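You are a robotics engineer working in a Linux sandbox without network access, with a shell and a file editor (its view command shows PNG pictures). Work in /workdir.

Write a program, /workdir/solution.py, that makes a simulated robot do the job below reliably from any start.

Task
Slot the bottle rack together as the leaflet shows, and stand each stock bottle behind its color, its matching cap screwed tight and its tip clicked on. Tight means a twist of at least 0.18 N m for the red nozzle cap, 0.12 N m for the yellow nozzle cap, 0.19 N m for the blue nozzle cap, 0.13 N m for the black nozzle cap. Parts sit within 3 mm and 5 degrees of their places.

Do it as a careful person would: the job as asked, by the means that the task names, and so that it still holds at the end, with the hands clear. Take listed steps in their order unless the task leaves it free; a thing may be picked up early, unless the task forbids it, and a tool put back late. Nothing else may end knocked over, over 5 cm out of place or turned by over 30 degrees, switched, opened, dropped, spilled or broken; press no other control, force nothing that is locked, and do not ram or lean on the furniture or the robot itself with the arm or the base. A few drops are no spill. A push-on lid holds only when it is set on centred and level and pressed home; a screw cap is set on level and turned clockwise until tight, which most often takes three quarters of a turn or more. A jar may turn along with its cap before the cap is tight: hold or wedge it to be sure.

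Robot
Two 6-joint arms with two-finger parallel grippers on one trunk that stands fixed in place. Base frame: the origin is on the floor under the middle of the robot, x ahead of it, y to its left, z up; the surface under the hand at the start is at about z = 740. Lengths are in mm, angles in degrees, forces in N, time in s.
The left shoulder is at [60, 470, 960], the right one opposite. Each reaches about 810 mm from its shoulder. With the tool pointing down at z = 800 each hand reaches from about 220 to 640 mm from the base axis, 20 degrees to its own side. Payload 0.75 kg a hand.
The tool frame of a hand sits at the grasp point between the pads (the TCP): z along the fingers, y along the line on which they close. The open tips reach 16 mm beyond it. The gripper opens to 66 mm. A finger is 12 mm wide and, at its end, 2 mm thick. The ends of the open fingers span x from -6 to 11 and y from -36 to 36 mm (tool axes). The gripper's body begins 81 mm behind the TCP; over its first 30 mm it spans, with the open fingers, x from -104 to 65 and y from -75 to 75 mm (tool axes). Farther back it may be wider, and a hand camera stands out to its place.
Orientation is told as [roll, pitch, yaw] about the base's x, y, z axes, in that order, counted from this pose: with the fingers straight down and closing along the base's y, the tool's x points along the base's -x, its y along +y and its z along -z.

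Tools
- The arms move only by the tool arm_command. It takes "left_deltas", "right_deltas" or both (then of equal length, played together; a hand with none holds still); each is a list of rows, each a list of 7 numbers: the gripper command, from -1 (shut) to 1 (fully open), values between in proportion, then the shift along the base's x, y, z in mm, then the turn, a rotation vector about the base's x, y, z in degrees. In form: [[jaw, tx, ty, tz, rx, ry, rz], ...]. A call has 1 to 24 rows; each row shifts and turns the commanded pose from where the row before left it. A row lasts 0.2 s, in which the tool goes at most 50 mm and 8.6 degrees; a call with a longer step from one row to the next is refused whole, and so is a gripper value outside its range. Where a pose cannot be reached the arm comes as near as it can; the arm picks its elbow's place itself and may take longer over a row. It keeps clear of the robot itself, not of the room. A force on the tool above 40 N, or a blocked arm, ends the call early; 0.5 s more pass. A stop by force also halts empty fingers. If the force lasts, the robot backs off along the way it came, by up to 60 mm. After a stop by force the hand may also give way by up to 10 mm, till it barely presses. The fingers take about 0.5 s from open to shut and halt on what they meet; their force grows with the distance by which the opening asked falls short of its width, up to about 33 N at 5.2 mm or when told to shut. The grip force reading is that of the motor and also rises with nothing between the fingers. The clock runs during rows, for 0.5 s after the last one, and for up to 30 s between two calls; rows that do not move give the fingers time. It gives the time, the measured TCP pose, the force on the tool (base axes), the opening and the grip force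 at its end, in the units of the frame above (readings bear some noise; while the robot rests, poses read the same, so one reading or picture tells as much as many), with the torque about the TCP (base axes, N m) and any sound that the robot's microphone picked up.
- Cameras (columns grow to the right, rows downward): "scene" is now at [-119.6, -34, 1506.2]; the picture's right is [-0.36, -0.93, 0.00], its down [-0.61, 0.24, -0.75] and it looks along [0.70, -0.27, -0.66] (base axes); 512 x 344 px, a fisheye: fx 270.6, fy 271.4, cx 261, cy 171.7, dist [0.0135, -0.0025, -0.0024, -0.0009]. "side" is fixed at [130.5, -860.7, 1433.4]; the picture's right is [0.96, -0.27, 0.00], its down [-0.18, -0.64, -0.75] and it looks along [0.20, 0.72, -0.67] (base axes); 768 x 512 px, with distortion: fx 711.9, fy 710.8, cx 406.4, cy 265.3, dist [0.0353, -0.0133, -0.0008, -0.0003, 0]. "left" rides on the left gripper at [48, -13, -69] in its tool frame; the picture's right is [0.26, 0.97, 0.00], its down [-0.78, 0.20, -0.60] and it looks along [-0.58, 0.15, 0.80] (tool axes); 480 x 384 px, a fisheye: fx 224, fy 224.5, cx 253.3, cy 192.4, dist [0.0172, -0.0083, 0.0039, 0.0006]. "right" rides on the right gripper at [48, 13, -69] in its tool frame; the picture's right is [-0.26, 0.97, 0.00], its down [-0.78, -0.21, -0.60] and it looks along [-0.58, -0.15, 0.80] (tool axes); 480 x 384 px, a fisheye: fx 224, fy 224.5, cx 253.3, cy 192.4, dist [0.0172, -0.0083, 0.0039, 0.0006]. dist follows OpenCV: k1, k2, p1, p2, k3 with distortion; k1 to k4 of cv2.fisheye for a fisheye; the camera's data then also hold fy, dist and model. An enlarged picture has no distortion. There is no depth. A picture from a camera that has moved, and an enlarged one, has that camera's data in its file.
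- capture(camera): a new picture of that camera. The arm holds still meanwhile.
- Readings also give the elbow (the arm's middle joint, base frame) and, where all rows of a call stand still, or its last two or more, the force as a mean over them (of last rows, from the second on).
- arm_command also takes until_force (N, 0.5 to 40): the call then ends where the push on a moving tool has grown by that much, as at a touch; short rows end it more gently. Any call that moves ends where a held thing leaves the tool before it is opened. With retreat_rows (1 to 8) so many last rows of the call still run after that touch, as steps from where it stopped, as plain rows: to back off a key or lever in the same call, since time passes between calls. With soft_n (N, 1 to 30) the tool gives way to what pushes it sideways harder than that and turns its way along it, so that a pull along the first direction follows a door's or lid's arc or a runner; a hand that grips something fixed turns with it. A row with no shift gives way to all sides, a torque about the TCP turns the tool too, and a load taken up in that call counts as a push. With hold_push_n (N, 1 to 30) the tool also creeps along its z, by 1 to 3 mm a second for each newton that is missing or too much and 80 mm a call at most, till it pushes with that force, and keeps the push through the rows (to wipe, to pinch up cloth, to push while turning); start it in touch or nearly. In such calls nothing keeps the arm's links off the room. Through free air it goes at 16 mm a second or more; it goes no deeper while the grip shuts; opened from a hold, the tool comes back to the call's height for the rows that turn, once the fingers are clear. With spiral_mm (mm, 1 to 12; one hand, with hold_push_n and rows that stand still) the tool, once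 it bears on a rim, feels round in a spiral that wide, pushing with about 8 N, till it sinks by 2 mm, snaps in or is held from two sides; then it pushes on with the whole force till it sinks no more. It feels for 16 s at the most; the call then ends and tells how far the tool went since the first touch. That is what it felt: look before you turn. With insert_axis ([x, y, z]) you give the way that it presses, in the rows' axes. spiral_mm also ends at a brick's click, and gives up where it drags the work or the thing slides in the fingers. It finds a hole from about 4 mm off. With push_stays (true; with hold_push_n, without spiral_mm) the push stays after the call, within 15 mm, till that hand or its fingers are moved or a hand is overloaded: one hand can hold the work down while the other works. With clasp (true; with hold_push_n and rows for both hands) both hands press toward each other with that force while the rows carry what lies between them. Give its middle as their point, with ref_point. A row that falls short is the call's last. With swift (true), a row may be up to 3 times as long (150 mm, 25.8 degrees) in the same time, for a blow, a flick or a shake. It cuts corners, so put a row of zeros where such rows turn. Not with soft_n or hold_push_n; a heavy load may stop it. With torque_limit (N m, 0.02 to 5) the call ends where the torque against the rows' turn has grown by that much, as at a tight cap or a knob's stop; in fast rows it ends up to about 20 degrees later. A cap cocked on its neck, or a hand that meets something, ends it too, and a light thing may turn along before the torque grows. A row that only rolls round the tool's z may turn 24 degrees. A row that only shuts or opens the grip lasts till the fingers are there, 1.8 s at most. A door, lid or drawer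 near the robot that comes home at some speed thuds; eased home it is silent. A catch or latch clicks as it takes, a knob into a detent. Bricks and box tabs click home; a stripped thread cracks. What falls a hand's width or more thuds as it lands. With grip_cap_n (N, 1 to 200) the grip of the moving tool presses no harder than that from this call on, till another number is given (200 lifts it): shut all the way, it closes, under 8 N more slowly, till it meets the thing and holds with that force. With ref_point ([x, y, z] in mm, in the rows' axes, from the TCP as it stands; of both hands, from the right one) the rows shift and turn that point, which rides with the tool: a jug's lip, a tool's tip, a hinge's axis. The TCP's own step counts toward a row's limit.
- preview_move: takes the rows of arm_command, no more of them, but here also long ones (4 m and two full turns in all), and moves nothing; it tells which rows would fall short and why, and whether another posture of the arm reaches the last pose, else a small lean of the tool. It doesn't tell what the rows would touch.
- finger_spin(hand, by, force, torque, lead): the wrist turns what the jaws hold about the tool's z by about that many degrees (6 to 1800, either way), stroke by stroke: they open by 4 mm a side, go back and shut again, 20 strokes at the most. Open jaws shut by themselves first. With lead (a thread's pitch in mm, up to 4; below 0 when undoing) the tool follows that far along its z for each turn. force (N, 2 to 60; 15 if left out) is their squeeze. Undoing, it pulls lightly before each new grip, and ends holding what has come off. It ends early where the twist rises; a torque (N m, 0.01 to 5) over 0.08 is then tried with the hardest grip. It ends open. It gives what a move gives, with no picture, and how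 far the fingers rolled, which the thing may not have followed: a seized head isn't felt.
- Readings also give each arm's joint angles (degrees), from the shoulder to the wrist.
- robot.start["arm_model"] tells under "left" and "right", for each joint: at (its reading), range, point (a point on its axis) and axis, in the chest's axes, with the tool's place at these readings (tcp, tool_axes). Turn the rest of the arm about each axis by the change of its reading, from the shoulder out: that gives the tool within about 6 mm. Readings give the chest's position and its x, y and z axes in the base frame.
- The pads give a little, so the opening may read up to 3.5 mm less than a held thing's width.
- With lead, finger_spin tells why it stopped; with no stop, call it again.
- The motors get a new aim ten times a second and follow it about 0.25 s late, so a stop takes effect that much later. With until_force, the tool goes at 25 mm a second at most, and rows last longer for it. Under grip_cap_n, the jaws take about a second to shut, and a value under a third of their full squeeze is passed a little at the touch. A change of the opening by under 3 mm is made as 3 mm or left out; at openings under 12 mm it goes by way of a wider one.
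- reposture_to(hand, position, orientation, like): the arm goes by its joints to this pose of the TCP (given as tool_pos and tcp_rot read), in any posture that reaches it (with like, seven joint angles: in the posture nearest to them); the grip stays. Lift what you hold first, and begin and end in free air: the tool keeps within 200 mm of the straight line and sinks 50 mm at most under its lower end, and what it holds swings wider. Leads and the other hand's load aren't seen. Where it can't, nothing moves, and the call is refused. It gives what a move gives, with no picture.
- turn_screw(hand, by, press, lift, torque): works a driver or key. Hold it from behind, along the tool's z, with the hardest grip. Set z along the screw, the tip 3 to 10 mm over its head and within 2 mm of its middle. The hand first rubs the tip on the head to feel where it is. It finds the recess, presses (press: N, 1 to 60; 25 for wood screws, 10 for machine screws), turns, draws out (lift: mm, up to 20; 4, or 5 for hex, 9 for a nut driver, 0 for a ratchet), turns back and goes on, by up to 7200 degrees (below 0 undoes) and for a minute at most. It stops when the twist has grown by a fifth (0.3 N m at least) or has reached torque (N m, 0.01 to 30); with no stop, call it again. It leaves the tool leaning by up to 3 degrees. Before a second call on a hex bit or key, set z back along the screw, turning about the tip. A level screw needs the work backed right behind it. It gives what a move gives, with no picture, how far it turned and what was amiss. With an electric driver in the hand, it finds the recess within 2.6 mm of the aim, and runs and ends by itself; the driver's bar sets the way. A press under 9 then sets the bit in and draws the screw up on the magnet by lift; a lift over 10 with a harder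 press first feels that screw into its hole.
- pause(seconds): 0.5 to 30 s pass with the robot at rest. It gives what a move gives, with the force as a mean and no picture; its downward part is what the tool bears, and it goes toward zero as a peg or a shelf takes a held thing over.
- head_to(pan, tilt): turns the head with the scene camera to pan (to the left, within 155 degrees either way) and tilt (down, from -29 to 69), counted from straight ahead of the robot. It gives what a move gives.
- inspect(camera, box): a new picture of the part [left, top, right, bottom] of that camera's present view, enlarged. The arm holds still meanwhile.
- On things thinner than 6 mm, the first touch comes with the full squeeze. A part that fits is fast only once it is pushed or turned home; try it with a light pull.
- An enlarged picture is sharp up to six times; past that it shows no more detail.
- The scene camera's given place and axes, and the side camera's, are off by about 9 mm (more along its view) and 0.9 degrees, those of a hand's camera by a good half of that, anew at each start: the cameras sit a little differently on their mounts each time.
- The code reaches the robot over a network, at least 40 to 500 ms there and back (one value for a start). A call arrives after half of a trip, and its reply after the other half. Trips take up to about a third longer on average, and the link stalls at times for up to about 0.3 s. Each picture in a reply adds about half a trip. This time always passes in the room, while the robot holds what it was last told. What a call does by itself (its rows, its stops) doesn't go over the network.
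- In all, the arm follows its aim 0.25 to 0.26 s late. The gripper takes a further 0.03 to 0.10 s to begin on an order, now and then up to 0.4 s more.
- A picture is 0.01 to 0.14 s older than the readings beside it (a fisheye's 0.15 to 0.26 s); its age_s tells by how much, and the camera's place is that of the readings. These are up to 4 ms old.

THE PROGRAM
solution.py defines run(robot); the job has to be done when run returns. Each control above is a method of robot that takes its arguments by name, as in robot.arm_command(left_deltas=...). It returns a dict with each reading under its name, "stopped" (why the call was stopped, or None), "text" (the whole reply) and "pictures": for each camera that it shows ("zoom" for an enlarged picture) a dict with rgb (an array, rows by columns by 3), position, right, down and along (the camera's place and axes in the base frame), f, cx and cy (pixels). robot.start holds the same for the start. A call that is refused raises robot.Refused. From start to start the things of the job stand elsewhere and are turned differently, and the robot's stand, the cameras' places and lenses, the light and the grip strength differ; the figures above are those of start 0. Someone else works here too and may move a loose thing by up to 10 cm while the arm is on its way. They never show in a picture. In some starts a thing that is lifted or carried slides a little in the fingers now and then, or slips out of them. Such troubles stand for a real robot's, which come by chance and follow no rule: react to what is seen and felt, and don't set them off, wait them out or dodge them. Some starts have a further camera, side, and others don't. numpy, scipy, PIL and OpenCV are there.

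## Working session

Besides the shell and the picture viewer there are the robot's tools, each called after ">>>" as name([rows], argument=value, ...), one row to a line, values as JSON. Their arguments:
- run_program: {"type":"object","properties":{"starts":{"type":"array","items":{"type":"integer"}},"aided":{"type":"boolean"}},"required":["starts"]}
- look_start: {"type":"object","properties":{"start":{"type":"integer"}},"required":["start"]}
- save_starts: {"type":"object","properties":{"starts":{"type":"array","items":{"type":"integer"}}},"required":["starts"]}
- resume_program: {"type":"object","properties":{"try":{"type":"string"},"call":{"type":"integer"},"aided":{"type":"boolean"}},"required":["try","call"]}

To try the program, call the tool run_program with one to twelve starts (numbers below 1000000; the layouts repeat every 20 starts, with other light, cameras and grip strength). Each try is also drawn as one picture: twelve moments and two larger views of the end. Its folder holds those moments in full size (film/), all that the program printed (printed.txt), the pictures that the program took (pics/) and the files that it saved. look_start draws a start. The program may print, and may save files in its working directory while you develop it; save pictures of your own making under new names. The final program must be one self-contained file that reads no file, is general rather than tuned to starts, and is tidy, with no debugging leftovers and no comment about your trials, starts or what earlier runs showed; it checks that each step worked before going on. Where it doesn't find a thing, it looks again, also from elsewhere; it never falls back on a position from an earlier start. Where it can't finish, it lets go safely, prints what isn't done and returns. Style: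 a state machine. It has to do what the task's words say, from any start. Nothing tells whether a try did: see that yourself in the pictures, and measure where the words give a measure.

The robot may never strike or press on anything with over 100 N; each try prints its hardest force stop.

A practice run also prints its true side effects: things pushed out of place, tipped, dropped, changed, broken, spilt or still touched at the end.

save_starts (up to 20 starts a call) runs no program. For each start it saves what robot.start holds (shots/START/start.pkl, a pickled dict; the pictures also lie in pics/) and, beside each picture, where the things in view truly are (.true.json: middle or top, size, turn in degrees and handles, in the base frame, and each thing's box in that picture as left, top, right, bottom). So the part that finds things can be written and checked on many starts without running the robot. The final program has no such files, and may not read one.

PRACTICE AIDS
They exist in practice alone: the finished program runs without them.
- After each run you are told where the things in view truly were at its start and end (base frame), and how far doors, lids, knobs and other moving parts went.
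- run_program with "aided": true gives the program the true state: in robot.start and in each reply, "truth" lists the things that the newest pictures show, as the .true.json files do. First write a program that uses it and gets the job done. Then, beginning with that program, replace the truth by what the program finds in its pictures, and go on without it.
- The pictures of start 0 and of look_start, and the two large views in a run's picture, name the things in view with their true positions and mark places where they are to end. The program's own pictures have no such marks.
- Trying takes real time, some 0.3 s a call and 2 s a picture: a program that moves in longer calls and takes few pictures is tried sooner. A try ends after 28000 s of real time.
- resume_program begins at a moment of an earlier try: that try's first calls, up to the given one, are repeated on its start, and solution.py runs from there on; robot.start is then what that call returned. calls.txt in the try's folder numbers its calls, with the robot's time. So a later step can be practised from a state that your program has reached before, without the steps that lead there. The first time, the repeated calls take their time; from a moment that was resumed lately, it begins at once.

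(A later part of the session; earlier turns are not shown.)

View /workdir/tmp/s.png

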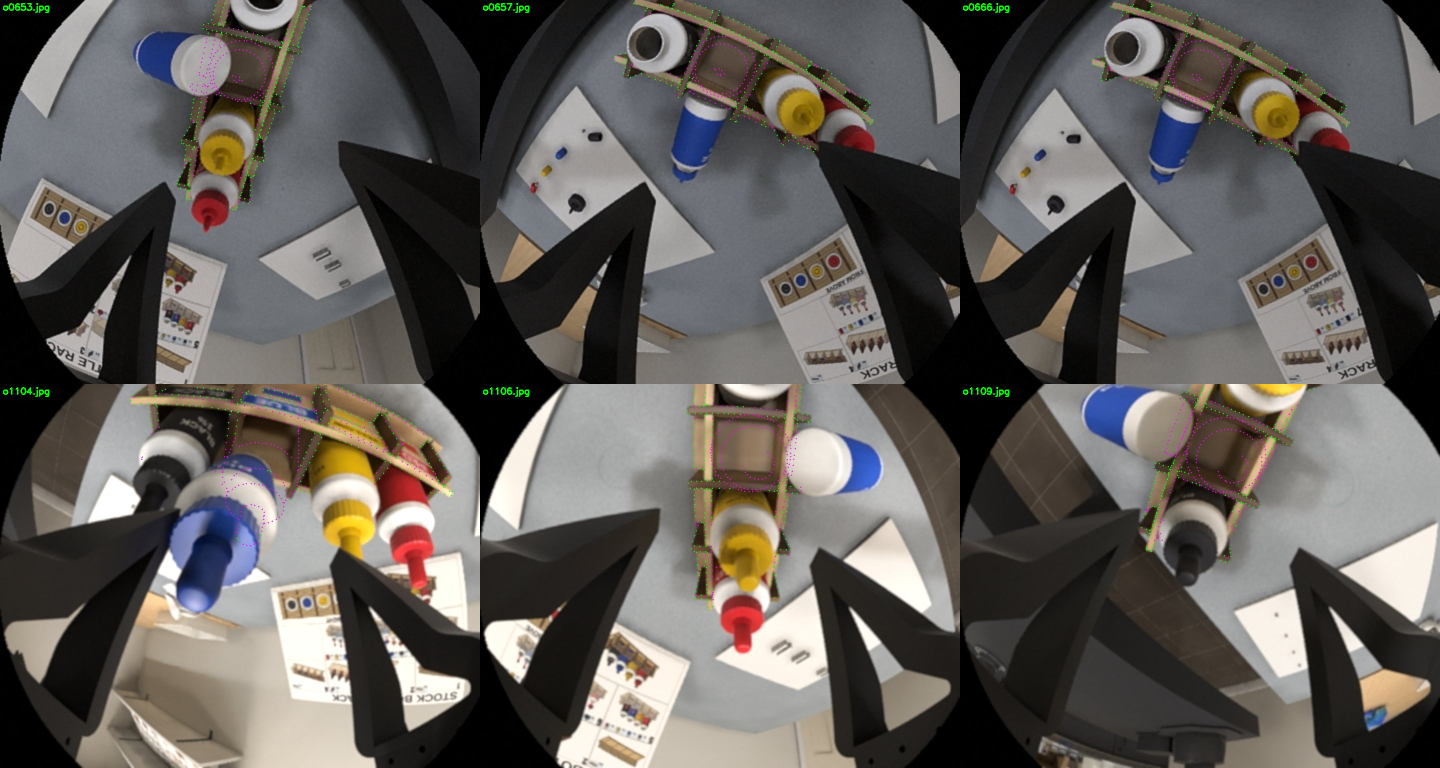

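```bash
cd /workdir && wc -l src/*.py && cat src/h_skills.py
```

```text
   157 src/a_geom.py
   245 src/b_shapes.py
   428 src/c_vision.py
   291 src/d_arm.py
   279 src/e_world.py
   154 src/f_scene.py
   278 src/g_plan.py
   499 src/h_skills.py
   305 src/i_job.py
  2636 total


# ---------------------------------------------------------------- handling

PRESS, SWAY = 3.5, 2.2
TIGHT = {"red": 0.18, "yellow": 0.12, "blue": 0.19, "black": 0.13}


class Fitting:
    """Guides the thing in an arm's hand relative to its seat on a host. Offsets are along the seat's
    axes; it tilts about the point `pivot` along the seat's x."""

    def __init__(self, scene, arm, host, seat, pivot=0.0):
        self.scene, self.arm, self.host, self.seat, self.pivot = scene, arm, host, seat, pivot

    @property
    def frame(self):
        return self.host.T @ self.seat @ pose((self.pivot, 0, 0))

    def tool(self, height, along=0.0, across=0.0, roll=0.0, pitch=0.0, yaw=0.0):
        offset = pose((along, across, height), rot_z(yaw) @ rot_y(pitch) @ rot_x(roll))
        return self.frame @ offset @ pose((-self.pivot, 0, 0)) @ inv(self.arm.grip)

    @property
    def offset(self):
        return deviation(inv(self.frame) @ self.arm.load @ pose((self.pivot, 0, 0)), np.eye(4))

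    @property
    def height(self):
        return self.offset[2]

    def go(self, height, pace=5.0, touching=False, **offsets):
        self.arm.move(self.tool(height, **offsets), pace=pace, touching=touching)
        note("  go", round(height, 1), *(f"{k[:2]}{v:.1f}" for k, v in offsets.items()), self.offset.round(1), self.arm.read("force"))  # dev

    def wriggle(self, height, **offsets):
        """Goes down to that height, rocking across the seat so that a plate does not jam in its slots."""
        levels = np.arange(self.height - 3, height + 1, -3.0)
        rocking = [self.tool(level, across=SWAY * (-1) ** k, **offsets) for k, level in enumerate(levels)]
        self.arm.move(*rocking, self.tool(height, **offsets), pace=3, touching=True)
        note("  wriggle", round(height, 1), *(f"{k[:2]}{v:.1f}" for k, v in offsets.items()), self.offset.round(1), self.arm.read("force"))  # dev

    def sway(self, high, low, **offsets):
        """Sinks slowly while going to and fro along the seat, so that a corner finds its gap before it bears on anything."""
        turns = [self.tool(level, along=4 * (-1) ** k, **offsets) for k, level in enumerate(np.linspace(high, low + 1, 6))]
        self.arm.move(self.tool(high, along=-4, **offsets), *turns, self.tool(low, **offsets), pace=3, touching=True)
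        note("  sway", round(high, 1), round(low, 1), self.offset.round(1), self.arm.read("force"))  # dev

    def work_down(self, goal, ways):
        """Goes down step by step, on to the next of the offsets whenever the thing binds. Returns whether it got there."""
        for offsets in ways:
            before = math.inf
            while goal < self.height < before - 1.5:
                before = self.height
                self.go(max(before - 6, -PRESS), 2.5, True, along=self.offset[0] / 2, **offsets)
        return self.height <= goal

    def look(self):
        self.scene.confirm(self.arm, self.host)

    def hover(self, height, within=0.5, **offsets):
        """Lines the thing up at that height, by sight."""
        for _ in range(3):
            self.go(height + 2, **offsets)
            aim = self.tool(height, **offsets)
            self.look()
            if np.linalg.norm(deviation(self.tool(height, **offsets), aim)) < 3:
                break
        self.arm.settle(self.tool(height, **offsets), within, apply(self.arm.grip, (self.pivot, 0, 0)))
        note("  hover", self.offset.round(1))  # dev

    def feel(self, level, steps):
        """Bears lightly on an edge at that level and goes through the offsets until the thing drops past it."""
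        self.go(level - PRESS, 2.5, True, **steps[0])
        for offsets in steps:
            if self.height < level - 4.2:
                return True
            self.go(min(self.height, level + 1) - PRESS, 1.0, True, **offsets)
        return self.height < level - 4.2


class Hands:
    """What the arms can do with the parts."""

    def __init__(self, link, scene):
        self.link, self.scene = link, scene
        self.left, self.right = self.arms = Arm(link, "left"), Arm(link, "right")
        self.planner = Planner(scene, *self.arms)

    @staticmethod
    def parking(arm):
        side = math.copysign(1, arm.chain.shoulder[1])
        return pose(arm.chain.shoulder + (140, 290 * side, 140), tool_rotation(40 * side))

    def park(self, arm):
        if np.linalg.norm(arm.tool()[:3, 3] - self.parking(arm)[:3, 3]) > 40:
            self.planner.travel(arm, self.parking(arm))

    def travel(self, arm, T):
        self.park(self.right if arm is self.left else self.left)
        self.planner.travel(arm, T)

    def look_down_on(self, point, distance, spins):
        """Yields an arm each time that its camera has been brought over the point."""
        for spin in spins:
            for arm in sorted(self.arms, key=lambda arm: (np.linalg.norm(point - arm.chain.shoulder) + 0.3 * np.linalg.norm(point - arm.tool()[:3, 3]))):
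                T = self.planner.vantage(arm, point, distance, spin)
                if T is not None and not arm.held:
                    arm.jaw = 1.0
                    self.travel(arm, T)
                    yield arm
                    break

    def examine(self, thing):
        """Takes a close look from above, to tell how a thing stands or lies."""
        middle, across = thing.middle, thing.T[:3, 1] * (1, 1, 0) * (not thing.round)
        aside = math.copysign(75, across @ (TABLE_MIDDLE - middle)) * across
        for arm in self.look_down_on(middle + aside, 55 + 0.8 * thing.shape.radius, (0, 70, -70)):
            view = arm.picture()
            thing.forget()
            if self.scene.spot(view, arm.camera(view), [thing], [middle], 22 + 0.2 * thing.shape.radius, 0.45, [arm.fingers()]):
                body = self.scene.look(arm, thing)[thing]
                if body.seen >= 8 and body.agreement > (0.7 if thing.kind == "tip" else 0.5):
                    return
        thing.decoys.append(middle)
        raise Lost(thing)

    def review(self, thing, arm=None):
        """Measures a thing that sits on another, from more sides if need be. Returns whether it was seen."""
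        arms = itertools.chain([arm] if arm else [], self.look_down_on(thing.middle, 75 + 0.5 * thing.shape.radius, (0, 80, -80)))
        return any(convincing(self.scene.look(arm, thing)[thing]) for arm in arms)

    def look_aslant(self, plate, arm):
        """Measures a plate by its face, which tells its height better than a look from above."""
        for side in (1, -1):
            toward = heading(side * plate.T[:3, 1]) - heading(plate.middle - arm.chain.shoulder)
            T = self.planner.vantage(arm, plate.middle, 90, 0, 35, toward)
            if T is not None:
                self.travel(arm, T)
                if convincing(self.scene.look(arm, plate)[plate]):
                    return

    def take(self, thing, plan):
        """Takes hold of the thing and lifts it free. Returns False if it lies too far off for the plan."""
        arm, planned = plan.arm, thing.T

        def tool(height):
            return shifted(thing.T @ plan.spin @ inv(plan.grip), UP * height)

        arm.jaw = jaw_for(plan.width + AROUND)
        self.travel(arm, tool(65 if thing.kind == "bottle" else 45))
        for height, shift, pace in ((16, 4, 12), (0, 1.5, 7)):
            self.scene.confirm(arm, thing, shift)
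            if np.linalg.norm(deviation(thing.T, planned)) > 12:
                arm.move(shifted(arm.tool(), UP * (30 - height)), pace=12)
                return False
            thing.shunned = None if height else tool(0)[:3, 1]
            arm.move(tool(height), pace=pace)
        arm.settle(tool(0), 0.6, PAD)
        self.shut(arm, thing, plan.width)
        between = inv(arm.tool()) @ thing.T @ plan.spin
        arm.held, arm.source = thing, thing.T
        thing.forget()
        arm.grip = arm.first_grip = shifted(plan.grip, (apply(between @ inv(plan.grip), PAD) - PAD) * (1, 0, 1))
        arm.move(shifted(arm.tool(), UP * (12 if thing.kind == "base" else 18)), pace=4)
        if thing.kind != "base":
            arm.move(shifted(arm.tool(), UP * 30), pace=15)
        return True

    @staticmethod
    def shut(arm, thing, width):
        arm.width = width
        arm.set_opening(0)
        note("  shut", thing.name, arm.read("opening"), arm.read("grip_force"))  # dev
        if not arm.grips:
            raise Trouble(f"the fingers did not close on the {thing.name}")

    @staticmethod
    def let_go(arm, rise):
        arm.relax()
        arm.set_opening(arm.width + APART)
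        arm.held = None
        arm.move(shifted(arm.tool(), UP * 20), pace=7)
        if rise > 20:
            arm.move(shifted(arm.tool(), UP * (rise - 20)), pace=20)

    def withdraw(self, arm):
        """Backs a hand off from whatever it is at, with its load if it has one."""
        if not arm.held:
            arm.set_opening(max(arm.read("opening") + 10, 24))
        T = arm.tool()
        if T[2, 2] > -0.4 and not arm.held:
            arm.move(T @ pose((0, 0, -STAND_OFF)), pace=10)
        else:
            arm.move(arm.tool(self.planner.raised(arm, arm.q, min(T[2, 3] + 70, 960))), pace=12)

    def set_down(self, arm, T):
        """Lowers the thing in the hand to the pose T on the table and leaves it there."""
        thing = arm.held
        arm.move(shifted(T, UP * 6) @ inv(arm.grip), pace=10)
        arm.move(shifted(T, -UP * 2) @ inv(arm.grip), pace=2.5, touching=True)
        thing.rest(levelled(arm.load, T))
        self.let_go(arm, 55)
        self.scene.confirm(arm, thing, shift=4)

    def carry_base(self, arm, way):
        arm.move(*[T @ inv(arm.grip) for T in way[1:]], pace=20)
        self.set_down(arm, shifted(way[-1], -UP * ENTRY["base"]))

    def put_aside(self, arm, places=()):
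        """Puts the thing in the hand down on one of the places, or else on any free one, or else where it came from."""
        thing = arm.held
        self.scene.look(arm)
        for choice in itertools.chain([places], (self.planner.free_places(thing, rest) for rest in thing.rests()), [[arm.source]]):
            cost, goal = self.planner.placing(arm, thing, arm.grip, arm.width, choice)
            if cost < math.inf:
                self.travel(arm, shifted(goal, UP * 30) @ inv(arm.grip))
                return self.set_down(arm, goal)
        raise Trouble(f"there is no place to put the {thing.name} down")

    def approach(self, arm, host, seat, height, pivot=0.0, **offsets):
        """Brings the thing in the hand over its seat, turned as suits the arm."""
        thing = arm.held
        cost, goal = self.planner.placing(arm, thing, arm.grip, arm.width, [host.T @ seat])
        if cost == math.inf:
            cost, goal = self.planner.placing(arm, thing, arm.grip, arm.width, [host.T @ seat], slack=4.0)
        if cost == math.inf:
            raise Awkward(f"the {thing.name} can't be brought to its place as it is held")
        fit = Fitting(self.scene, arm, host, inv(host.T) @ goal, pivot)
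        self.travel(arm, fit.tool(height, **offsets))
        fit.look()
        return fit

    def leave_on(self, fit, seat, rise):
        fit.arm.held.mount(fit.host, seat)
        self.let_go(fit.arm, rise)

    def slot_divider(self, arm, seat):
        """Halves a divider into the wall. Its short end goes into the wall's slot; tilted, so that
        one corner of its notch hangs low, it then sways down until the notch catches the wall."""
        top, notch, tilted = 53.0, 27.3, dict(along=-6, pitch=-9)
        fit = self.approach(arm, self.scene.base, seat, top + 28, HALF_SPAN, along=-6)
        self.enter_slots(fit, top, -6)
        for _ in range(2):
            fit.go(notch + 9, **tilted)
            fit.look()
            fit.go(notch + 3, **tilted)
            fit.go(notch - 2.5, 2.5, True, **tilted)
            level = fit.height
            if level < notch + 4:
                fit.sway(level + 2, level - 4, pitch=-9)
                if fit.height < level - 1.5 and fit.work_down(level - 9, [dict(pitch=pitch) for pitch in (-2, 2, -5, 5)]):
                    return self.press_home(fit, seat, [dict(pitch=pitch, yaw=yaw) for pitch, yaw in ((0, 0), (2, 2), (-2, -2), (0, 0))])
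            fit.go(notch + 6, along=fit.offset[0], pitch=-3)
        raise Awkward("the divider's notch does not catch the wall")

    def press_home(self, fit, seat, ways):
        fit.go(fit.height - 1, 4)
        fit.look()
        fit.work_down(1.5, ways)
        self.leave_on(fit, seat, 55)

    def slot_rail(self, arm, seat):
        """Halves the rail into the dividers: its low end is slid along till the first notch catches."""
        top, notch, way = 50.0, 22.0, -math.copysign(1, inv(arm.grip)[0, 3])
        fit = self.approach(arm, self.scene.base, seat, top + 28, along=-3 * way)
        self.enter_slots(fit, top, -3 * way)
        fit.pivot = -way * STATIONS[-1]
        for further in (0, 1, 8, -18, 27, -36):
            arm.grip, arm.first_grip = (grip @ pose((further, 0, 0)) for grip in (arm.grip, arm.first_grip))
            tilted = dict(along=-2.5 * way, pitch=-5.0 * way)
            fit.wriggle(notch + 9, **tilted)
            fit.look()
            fit.wriggle(notch + 3, **tilted)
            if self.catch_dividers(fit, notch, way, **tilted):
                return self.press_home(fit, seat, [dict(across=y) for y in (0, 2, -2, 0)])
        arm.grip, arm.first_grip = (grip @ pose((18, 0, 0)) for grip in (arm.grip, arm.first_grip))
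        raise Trouble("the rail's notches do not catch the dividers")

    @staticmethod
    def enter_slots(fit, top, along):
        arm = fit.arm
        side = min((1, -1), key=lambda s: arm.strain(arm.solve(fit.tool(top, roll=6 * s))))
        for _ in range(4):
            fit.hover(top + 7, 1.0, along=along, across=1.5 * side, roll=6 * side)
            if fit.feel(top, [dict(along=along, across=side * y, roll=6 * side) for y in np.arange(1.5, -10, -1.5)]):
                return fit.go(fit.height - 1, 4, along=along)
        raise Trouble(f"the {arm.held.name} does not enter its slot")

    @staticmethod
    def catch_dividers(fit, notch, way, along, pitch):
        """The rail gives in the fingers, so its low end is swept at a set height; then it is levelled and shaken in."""
        fit.go(notch - PRESS, 2.5, True, along=along, pitch=pitch)
        for x in (2, 5, 8):
            fit.go(notch - PRESS, 1.0, True, along=way * x, pitch=pitch)
        fit.go(notch - 9, 2.5, True, along=way * 3, pitch=0.6 * pitch)
        fit.go(notch - 9, 2.5, True, along=way * 3, pitch=0.2 * pitch)
        fit.pivot, low_end = 0.0, fit.pivot
        if fit.feel(notch - 2, [dict(along=way * x) for x in (2, 0, -3, -6, 0, 3, 6)]):
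            return True
        fit.pivot = low_end
        return False

    def lower_into(self, arm, host, seat, mouth, within):
        """Lowers a round thing into or onto its host, whose mouth is that far above the seat."""
        fit = self.approach(arm, host, seat, mouth + 25)
        for bearing in (None, None, 0, 180, 60, 240, 120, 300):
            nudge = {} if bearing is None else dict(zip(("along", "across"), 2 * rot_z(bearing)[:2, 0]))
            fit.hover(mouth + 5, within, **nudge)
            fit.go(mouth - 7, 2.5, True, **nudge)
            if fit.height < mouth - 2.5:
                return fit
        raise Trouble(f"the {arm.held.name} does not go into its place")

    def stand_in(self, arm, seat):
        fit = self.lower_into(arm, self.scene.base, seat, RACK_TOP - FLOOR_TOP, 0.7)
        fit.go(8, 8)
        fit.go(-2.5, 4, True)
        self.leave_on(fit, seat, 62)

    def set_on(self, arm, bottle, seat):
        fit = self.lower_into(arm, bottle, seat, BOTTLE_HEIGHT - LOOSE_CAP, 0.5)
        fit.go(-2.5, 5, True)
        self.leave_on(fit, seat, 45)

    def click_on(self, arm, cap, seat):
        self.link.sounds.clear()
        fit = self.lower_into(arm, cap, seat, CAP_HEIGHT - TIP_SEAT, 0.4)
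        fit.go(2, 2.5)
        for force in (4, 8, 12, 16, 21, 26, 32):
            if not self.link.heard("snap", "click") and fit.height > -3.5:
                arm.send([arm.bearing(arm.solve(fit.tool(min(fit.height, 3) - 2), arm.q), force)] * 3)
                note("  press", force, fit.offset.round(1), arm.read("force"))  # dev
        if not self.link.heard("snap", "click"):
            raise Awkward(f"the {arm.held.name} does not click on")
        self.leave_on(fit, seat, 40)


class Capping:
    """The left hand's work from straight above on a cap that sits on a bottle in the rack."""

    def __init__(self, hands, cap):
        self.hands, self.scene, self.arm = hands, hands.scene, hands.left
        self.cap, self.bottle = cap, cap.host

    def over(self, height, at=None):
        """The tool's pose that far over its grip on the cap, which may be thought at another place."""
        at = self.cap.T[:3, 3] if at is None else at
        return pose(at + UP * (FINGER_END + 1 + height), tool_rotation(heading(at - self.arm.chain.shoulder) + 130))

    def arrive(self):
        self.arm.jaw = jaw_for(32.4 + APART)
        self.hands.planner.travel(self.arm, self.over(48))
        self.scene.confirm(self.arm, self.cap, shift=4)

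    def grip_cap(self):
        self.arm.move(self.over(18), pace=12)
        self.scene.confirm(self.arm, self.cap, shift=1.5)
        self.arm.move(self.over(0), pace=6)
        self.arm.settle(self.over(0), 0.6, PAD * (0, 0, 1))
        self.hands.shut(self.arm, self.cap, 32.4)

    @property
    def astray(self):
        """The way from the middle of the cell to the bottle."""
        return (self.bottle.T[:3, 3] - apply(self.scene.base.T, (CELLS[self.bottle.colour], 0, 0))) * (1, 1, 0)

    def stand_at(self, home):
        """Lowers the bottle, feeling for its cell, until the tool is at `home`, and lets go."""
        arm = self.arm
        T = pose(home, arm.tool()[:3, :3])
        for nudge in [np.zeros(3)] + [4 * rot_z(bearing)[:, 0] for bearing in (0, 180, 90, 270)]:
            before = math.inf
            while 9 < (height := arm.tool()[2, 3] - home[2]) < before - 4:
                if before == math.inf and nudge.any():
                    arm.move(shifted(T, nudge + UP * (height + 3)), pace=4, touching=True)
                before = height
                arm.move(shifted(T, nudge + UP * max(height - 11, 5)), pace=5, touching=True)
        arm.settle(shifted(T, UP * 4), 0.6, PAD, tries=3)
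        arm.move(shifted(T, -UP * 2), pace=3, touching=True)
        self.bottle.put(shifted(self.bottle.T, -self.astray))
        self.hands.let_go(arm, 45)

    def centre(self):
        self.grip_cap()
        home = self.arm.tool()[:3, 3] - self.astray
        self.arm.move(shifted(self.arm.tool(), UP * 6), pace=3)
        self.stand_at(home)


class Screwing(Capping):
    """The left hand runs a cap down, then lifts its bottle by it, so that the right hand can hold the
    bottle from the side while the cap is turned tight."""

    def __init__(self, hands, cap):
        super().__init__(hands, cap)
        self.holder, self.clockwise = hands.right, self.arm.chain.side * np.eye(6)[5]
        self.side = hands.planner.side_grip(self.bottle, self.bottle.T[:3, 3] + UP * LIFT, heading(self.scene.base.T[:3, 1]) + 180)
        self.in_cell = self.side is not None
        self.side = self.side or hands.planner.side_grip_aloft(self.bottle)
        if self.side is None:
            raise Trouble(f"the {self.bottle.name} can't be held from the side")
        note("side", self.in_cell, self.side.place.round(), round(self.side.cost), self.side.posture.round())  # dev

    def beside(self, back, lift=0.0):
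        return shifted(self.side.tool, self.bottle.T[:3, 3] + UP * lift) @ pose((0, 0, -back))

    @property
    def twist(self):
        return abs(self.arm.read("ft_torque")[2])

    def take_places(self):
        self.holder.jaw = jaw_for(55)
        if not self.in_cell:
            self.hands.park(self.holder)
        else:
            if np.abs(self.holder.q - self.side.posture).max() > 45:
                self.hands.park(self.arm)
            self.hands.planner.travel(self.holder, self.beside(STAND_OFF, LIFT), self.side.posture)
        self.arrive()

    def run_down(self):
        """Turns stroke by stroke until the cap sinks no more. Returns the twist that the wrist's friction shows."""
        arm = self.arm
        for stroke in range(6):
            self.grip_cap()
            q, heights, twists = arm.q, [], []
            for angle in (5, 70, 140, 210, 280):
                arm.send([arm.bearing(q + angle * self.clockwise, 20)] * 2)
                heights.append(arm.tool()[2, 3])
                twists.append(self.twist)
            note("  stroke", self.cap.seat[:3, 3].round(1), (np.array(heights) - heights[0]).round(1), twists, arm.read("opening"))  # dev
            self.hands.let_go(arm, 20)
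            self.cap.seat = shifted(self.cap.seat, UP * (heights[-1] - heights[0]))
            arm.follow([arm.q + (q - arm.q) * self.clockwise ** 2] * 2)
            self.scene.confirm(arm, self.cap)
            if heights[2] - heights[-1] < 0.7 and self.cap.seat[2, 3] < TIGHT_CAP + 2.5:
                return float(np.median(twists[1:]))
        raise Trouble(f"the {self.cap.name} does not run down its thread")

    def tighten_in_cell(self, friction):
        arm, bottle = self.arm, self.bottle
        self.grip_cap()
        seat, low = bottle.seat, arm.tool()
        home = low[:3, 3] - self.astray
        try:
            arm.move(shifted(low, UP * LIFT), pace=7)
            bottle.fast = False
            bottle.put(shifted(bottle.T, (arm.tool() - low)[:3, 3]))
            self.tighten(friction)
        finally:
            bottle.seat, bottle.fast = seat, True
            self.stand_at(home)

    def tighten_aloft(self, friction):
        """Leaves the bottle hanging in the left hand."""
        arm, bottle, planner = self.arm, self.bottle, self.hands.planner
        goal = self.over(0, self.side.place + self.cap.seat[:3, 3])
        self.grip_cap()
        arm.held, arm.source = bottle, bottle.T
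        arm.grip = arm.first_grip = inv(arm.tool()) @ bottle.T
        bottle.forget()
        arm.move(shifted(arm.tool(), UP * ENTRY["bottle"]), pace=7)
        planner.travel(arm, goal)
        bottle.rest(arm.load)
        try:
            planner.travel(self.holder, self.beside(STAND_OFF), self.side.posture)
            self.tighten(friction)
        finally:
            bottle.forget()

    def tighten(self, friction):
        waiting = self.beside(STAND_OFF)
        try:
            self.hold()
            self.turn_tight(friction)
        finally:
            self.arm.relax()
            self.holder.set_opening(55)
            self.holder.move(waiting, pace=10)

    def hold(self):
        for back, shift in ((35, 4), (0, 1.5)):
            self.scene.confirm(self.holder, self.bottle, shift)
            self.holder.move(self.beside(back), pace=8)
        self.holder.settle(self.beside(0), 0.8, PAD)
        self.hands.shut(self.holder, self.bottle, 46.8)

    def turn_tight(self, friction):
        arm, tight = self.arm, TIGHT[self.cap.colour]
        q, angle, twists, ample = arm.q, 0.0, [0.0], friction + 1.5 * tight + 0.05
        while angle < 200 and arm.grips:
            angle += 2.5 if twists[-1] > friction + 0.06 or angle < 5 else 5.0
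            arm.send([arm.lead(q) + angle * self.clockwise] * 2)
            twists.append(self.twist)
            note("  turn", angle, round((arm.q - q) @ self.clockwise, 1), twists[-1], round(ample, 2), self.holder.read("ft_torque")[2], arm.read("opening"))  # dev
            if twists[-1] > ample + 0.12 or np.mean(twists[-2:]) > ample or min(twists[-8:]) > friction + 1.2 * tight:
                return
        raise Trouble(f"the {self.cap.name} does not get tight")
```

```bash
cd /workdir && cat src/i_job.py
```

```text
# ---------------------------------------------------------------- the job

State = enum.Enum("State", "SURVEY CHOOSE FIND EXAMINE SHIFT_RACK TAKE FIT PUT_ASIDE SCREW CHECK INSPECT CENTRE RECOVER FINISH DONE")
Step = collections.namedtuple("Step", "title parts host seat")
MOST_TRIES, MOST_TROUBLES = 8, 40


class Job:
    """The state machine. Each state is a method that returns the next state."""

    def __init__(self, robot):
        self.link, self.scene = Link(robot), Scene()
        self.hands, self.head = Hands(self.link, self.scene), Head(self.link)
        self.planner = self.hands.planner
        self.step = self.part = self.arm = self.trouble = None
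        self.doubtful, self.passed, self.places = {self.scene.rail, *self.scene.tips.values()}, set(), []
        self.tries, self.troubles, self.fittings = collections.Counter(), 0, 0

    def run(self, state=State.SURVEY):
        while state is not State.DONE:
            checkpoint(self, state)  # dev
            try:
                state = getattr(self, state.name.lower())()
            except Trouble as trouble:
                print(f"Trouble: {trouble}")
                self.trouble, self.troubles = trouble, self.troubles + 1
                state = State.DONE if state is State.FINISH else State.RECOVER if self.troubles < MOST_TROUBLES else State.FINISH

    def may_try(self, what, most=MOST_TRIES):
        self.tries[what] += 1
        return self.tries[what] <= most

    def open_steps(self):
        """What is still to do, in the leaflet's order; the cells far from the right arm come first."""
        scene, base = self.scene, self.scene.base
        colours = sorted(COLORS, key=lambda c: base.known and -np.linalg.norm(apply(base.T, (CELLS[c], 0, 0)) - self.hands.right.chain.shoulder))
        taken = [thing.seat[0, 3] for thing in scene.dividers if thing.fast]
        spare = [thing for thing in scene.dividers if not thing.fast]
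        steps = [Step(f"slot in divider {k}", spare, base, pose((x, 0, GROOVE_FLOOR), rot_z(90)))
                 for k, x in enumerate(STATIONS, 1) if x not in taken]
        steps += [Step("slot in the rail", [scene.rail], base, pose((0, -HALF_SPAN, FLOOR_TOP)))] * (not scene.rail.fast)
        steps += [Step(f"stand the {c} bottle in the rack", [scene.bottles[c]], base, pose((CELLS[c], 0, FLOOR_TOP)))
                  for c in colours if not scene.bottles[c].fast]
        steps += [Step(f"set the {c} cap on", [scene.caps[c]], scene.bottles[c], pose((0, 0, LOOSE_CAP)))
                  for c in colours if scene.caps[c].host is None]
        steps += [Step(f"screw the {c} cap tight", [scene.caps[c]], scene.bottles[c], pose((0, 0, TIGHT_CAP)))
                  for c in colours if not scene.caps[c].fast]
        return steps + [Step(f"click the {c} tip on", [scene.tips[c]], scene.caps[c], pose((0, 0, TIP_SEAT)))
                        for c in colours if not scene.tips[c].fast]

    def survey(self):
        """Finds the parts from the head, and calibrates head and arms against them."""
        scene, head = self.scene, self.head
        for arm in self.hands.arms:
            arm.repost(self.hands.parking(arm))
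        view = head.panorama(*HEAD_SPAN)
        for thing in 2 * [scene.base, scene.rail, *scene.bottles.values()]:
            if not thing.known:
                scene.spot(view, view.T, [thing], HEAD_SPAN, (0, 0), 0.5 if thing.round else 0.35, rests=slice(1))
        if not scene.base.known:
            raise Trouble("the rack's base is not to be seen")
        scene.table = Table(view, view.T, scene.known)
        scene.spot(view, view.T, scene.dividers, *self.region([scene.rail], 300), 0.4, rests=slice(1))
        scene.table = Table(view, view.T, scene.known)
        for cap in scene.caps.values():
            scene.spot(view, view.T, [cap], *self.region(scene.bottles.values(), 280), 0.5, rests=slice(1))
        marks = scene.known
        survey = Survey([head, *self.hands.arms], marks)
        survey.absorb(head, view, marks)
        for arm, near in ((self.hands.right, scene.caps.values()), (self.hands.left, scene.dividers)):
            self.calibrate(survey, arm, marks, [thing for thing in near if thing.known] or [scene.base])
        for thing in marks:
            thing.rest(thing.own)
        scene.table = Table(view, head.camera(view), marks)
        for tip in scene.tips.values():
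            scene.spot(view, head.camera(view), [tip], *self.region(scene.caps.values(), 170), 0.48)
        self.tries["surveyed"] = 1
        return State.CHOOSE

    @staticmethod
    def region(things, reach):
        centres = [thing.middle for thing in things if thing.known]
        return (centres, reach) if centres else (HEAD_SPAN, (0, 0))

    def calibrate(self, survey, arm, marks, near):
        """Shows the arm's camera the things from several sides."""
        seated, good = False, 0
        sides = [(0, 0, 0), (-110, 0, 0), (0, 25, 60), (0, 25, -60), (100, 0, 0)]
        views = [(near, side) for side in sides] + [([self.scene.base], side) for side in sides]
        for k, (things, side) in enumerate(views):
            T = self.planner.vantage(arm, np.mean([thing.middle for thing in things], 0), 130, *side)
            if T is None or (good >= 6 and k > len(sides)):
                continue
            self.hands.travel(arm, T)
            view = arm.picture()
            seated = seated or survey.seat_camera(arm, view)
            good += bool(survey.absorb(arm, view, marks, 380))
            note("calibrate", arm.name, k, seated, good, arm.error.round(1), np.sqrt(np.diag(survey.P))[survey.blocks[arm]][:6].round(2))  # dev
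        if good < 3:
            raise Trouble(f"the {arm.name} hand's camera could not be calibrated")

    def choose(self):
        """Picks the next step and the part for it."""
        scene, steps = self.scene, self.open_steps()
        if not scene.base.known:
            self.part = scene.base
            return State.FIND
        if not steps:
            return State.INSPECT
        self.step = steps[0]
        if not scene.base.riders and self.rack_cost() > self.planner.rack_places()[0][0] + 15 and self.may_try("shift", 4):
            return State.SHIFT_RACK
        place = apply(self.step.host.T, self.step.seat[:3, 3])
        self.step.parts.sort(key=lambda part: np.linalg.norm(part.middle - place) + 500 * (not part.stands) if part.known else math.inf)
        self.part = self.step.parts[0]
        if not self.part.known:
            return State.FIND
        if not self.may_try(self.step.title):
            return State.FINISH
        if self.part.host is self.step.host and self.part.kind == "cap":
            return State.SCREW
        return State.EXAMINE if self.part in self.doubtful else State.TAKE

    def find(self):
        """Looks for the missing part near where it was, then from the head, then all over the table."""
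        part, scene = self.part, self.scene
        if not self.may_try(f"find the {part.name}", 14):
            print(f"The {part.name} is nowhere to be found.")
            return State.FINISH
        kin = [thing.middle for thing in scene.known if thing.kind == part.kind and thing.host is None]
        likely = part.last_seen if part.last_seen is not None else np.mean(kin or [TABLE_MIDDLE], 0)
        grid = sorted((vec(x, y, MAT_TOP) for y in (-330, -130, 70, 270, 470) for x in (290, 480)), key=lambda at: np.linalg.norm(at - likely))
        if not self.search_around(vec(*likely[:2], MAT_TOP), (0, 90, -90)):
            for arm in self.hands.arms:
                self.hands.park(arm)
            view = self.head.panorama(*HEAD_SPAN)
            if not (scene.spot(view, self.head.camera(view), [part], HEAD_SPAN, (0, 0), 0.42) or any(self.search_around(at, (0,)) for at in grid)):
                part.decoys.clear()
                self.tries[f"find the {part.name}"] += 4
                return State.FIND
        return State.EXAMINE

    def search_around(self, centre, spins):
        for arm in self.hands.look_down_on(centre, 190, spins):
            view = arm.picture()
            if self.scene.spot(view, arm.camera(view), [self.part], [centre], 190, 0.45, [arm.fingers()]):
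                return True
        return False

    def examine(self):
        self.hands.examine(self.part)
        self.doubtful.discard(self.part)
        return State.CHOOSE if self.part is self.scene.base else State.TAKE

    def rack_cost(self):
        T = self.scene.base.T
        return float(self.planner.rack_costs(T[0, 3:], T[1, 3:], vec(heading(T[:3, 0])))[0])

    def shift_rack(self):
        """Moves the base to where both arms can work on it."""
        base, options = self.scene.base, []
        for cost, goal in self.planner.rack_places():
            if options and cost > min(option[0] for option in options):
                break
            way = self.planner.sweep(base.T, goal)
            plan = way and self.planner.grasp(base, [goal], way)
            if plan:
                options.append((cost + 0.3 * plan.cost + 0.06 * abs(wrap(heading(goal[:3, 0]) - heading(base.T[:3, 0]))), plan, way))
        if options:
            _, plan, way = min(options, key=lambda option: option[0])
            self.arm, self.part = plan.arm, base
            note("rack", plan.arm.name, plan.goal[:3, 3], heading(plan.goal[:3, 0]), plan.cost, min(o[0] for o in options), self.rack_cost())  # dev
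            if self.hands.take(base, plan):
                self.hands.carry_base(plan.arm, way)
        return State.CHOOSE

    def take(self):
        """Takes a part that can go straight to its place, or else one that has to be turned or passed on first."""
        goal = self.step.host.T @ self.step.seat
        parts = [part for part in self.step.parts if part.known]
        for rest, self.part in itertools.product([None] + self.part.rests()[:1 + self.part.round], parts):
            for self.places in [[]] if rest is None else filter(None, self.planner.stopovers(self.part, rest, goal)):
                plan = self.planner.grasp(self.part, self.places or [goal])
                if plan:
                    self.arm, self.fittings = plan.arm, 0
                    note("plan", self.part.name, len(self.places), plan.arm.name, round(plan.cost, 1), plan.width, plan.arm.solve(self.part.T @ plan.spin @ inv(plan.grip)).round(), plan.arm.solve(plan.goal @ inv(plan.grip)).round(), round(angle_between(plan.grip[:3, 2], -UP)))  # dev
                    return State.CHOOSE if not self.hands.take(self.part, plan) else State.PUT_ASIDE if self.places else State.FIT
        raise Lost(parts[0], "can't be taken as it lies")

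    def fit(self):
        hands, arm, (_, _, host, seat) = self.hands, self.arm, self.step
        self.fittings += 1
        if self.part.kind == "bottle":
            hands.stand_in(arm, seat)
        elif self.part.kind == "cap":
            hands.set_on(arm, host, seat)
        elif self.part.kind == "tip":
            hands.click_on(arm, host, seat)
        elif self.part.kind == "rail":
            hands.slot_rail(arm, seat)
        else:
            hands.slot_divider(arm, seat)
        return State.CHECK

    def put_aside(self):
        self.doubtful |= {self.arm.held} & {self.scene.rail}
        self.hands.put_aside(self.arm, self.places)
        return State.CHOOSE

    def screw(self):
        self.arm = self.hands.left
        screwing = Screwing(self.hands, self.part)
        screwing.take_places()
        if screwing.in_cell:
            screwing.tighten_in_cell(screwing.run_down())
            return State.CHECK
        screwing.tighten_aloft(screwing.run_down())
        self.part.fasten(self.step.seat)
        self.step, self.part, self.fittings = self.open_steps()[0], screwing.bottle, 0
        return State.FIT

    def check(self):
        """Looks whether the part just left really sits in its place. A click or a tight thread tells more than a picture."""
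        part, seat = self.part, self.step.seat
        if not self.hands.review(part, self.arm):
            raise Lost(part)
        felt = part.kind == "tip" or seat[2, 3] == TIGHT_CAP
        if not part.round and not self.sits(part, seat):
            part.seat = shifted(seat, (part.seat - seat)[:3, 3] * UP)
            self.hands.look_aslant(part, self.arm)
        if not (self.sits(part, seat) or felt):
            part.rest(part.T)
            raise Trouble(f"the {part.name} does not sit in its place")
        if felt or part.kind != "cap":
            part.fasten(seat)
        else:
            part.seat = seat
        return State.CHOOSE

    @staticmethod
    def sits(part, seat):
        miss, tilt = part.seat[:3, 3] - seat[:3, 3], angle_between(part.seat[:3, 2], UP)
        note("check", part.name, miss.round(1), round(tilt, 1))  # dev
        return np.abs(miss).max() < (4.0 if part.round else 2.5) and tilt < (8 if part.round else 3)

    def inspect(self):
        """Looks each finished bottle over once more."""
        self.arm = self.hands.left
        self.hands.park(self.hands.right)
        for colour in [colour for colour in COLORS if colour not in self.passed]:
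            self.part = self.scene.caps[colour]
            capping = Capping(self.hands, self.part)
            capping.arrive()
            if not self.hands.review(self.scene.tips[colour], self.arm):
                raise Lost(self.scene.tips[colour])
            note("inspect", colour, (capping.astray @ self.scene.base.T[:3, :3]).round(1))  # dev
            audit(self, colour)  # dev
            if np.linalg.norm(capping.astray) > 1.7 and self.may_try(f"centre {colour}", 3):
                return State.CENTRE
            self.passed.add(colour)
        return State.FINISH

    def centre(self):
        Capping(self.hands, self.part).centre()
        return State.INSPECT

    def recover(self):
        """Gets the hands clear and the picture of things right after a trouble."""
        if not self.tries["surveyed"]:
            return State.SURVEY if self.may_try("survey", 2) else State.FINISH
        for arm in reversed(self.hands.arms):
            if arm.held and not arm.grips:
                print(f"The {arm.held.name} has slipped from the fingers.")
                arm.held.last_seen, arm.held = arm.load[:3, 3], None
            if arm.tool()[2, 3] < 1000:
                self.hands.withdraw(arm)
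                with contextlib.suppress(Trouble):
                    arm.repost(arm.tool(), arm.q)
        lost = self.trouble.thing if isinstance(self.trouble, Lost) else None
        if self.arm and self.arm.held:
            if not self.may_try(self.step.title):
                return State.FINISH
            return State.FIT if self.fittings in (1, 2) and self.part is not self.scene.base and not isinstance(self.trouble, (Lost, Awkward)) else State.PUT_ASIDE
        if lost and lost.known and (lost.host is None or not self.hands.review(lost)):
            lost.forget()
        return State.CHOOSE

    def finish(self):
        """Tells what is left undone, puts down what is still held and takes the hands away."""
        steps = self.open_steps()
        print("Not done: " + "; ".join(step.title for step in steps) if steps else "The rack is together and filled.")
        if self.tries["surveyed"]:
            for arm in self.hands.arms:
                if arm.held:
                    self.hands.put_aside(arm)
            for arm in reversed(self.hands.arms):
                self.hands.park(arm)
        return State.DONE


def run(robot):
    return develop(robot)  # dev
    Job(robot).run()
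```

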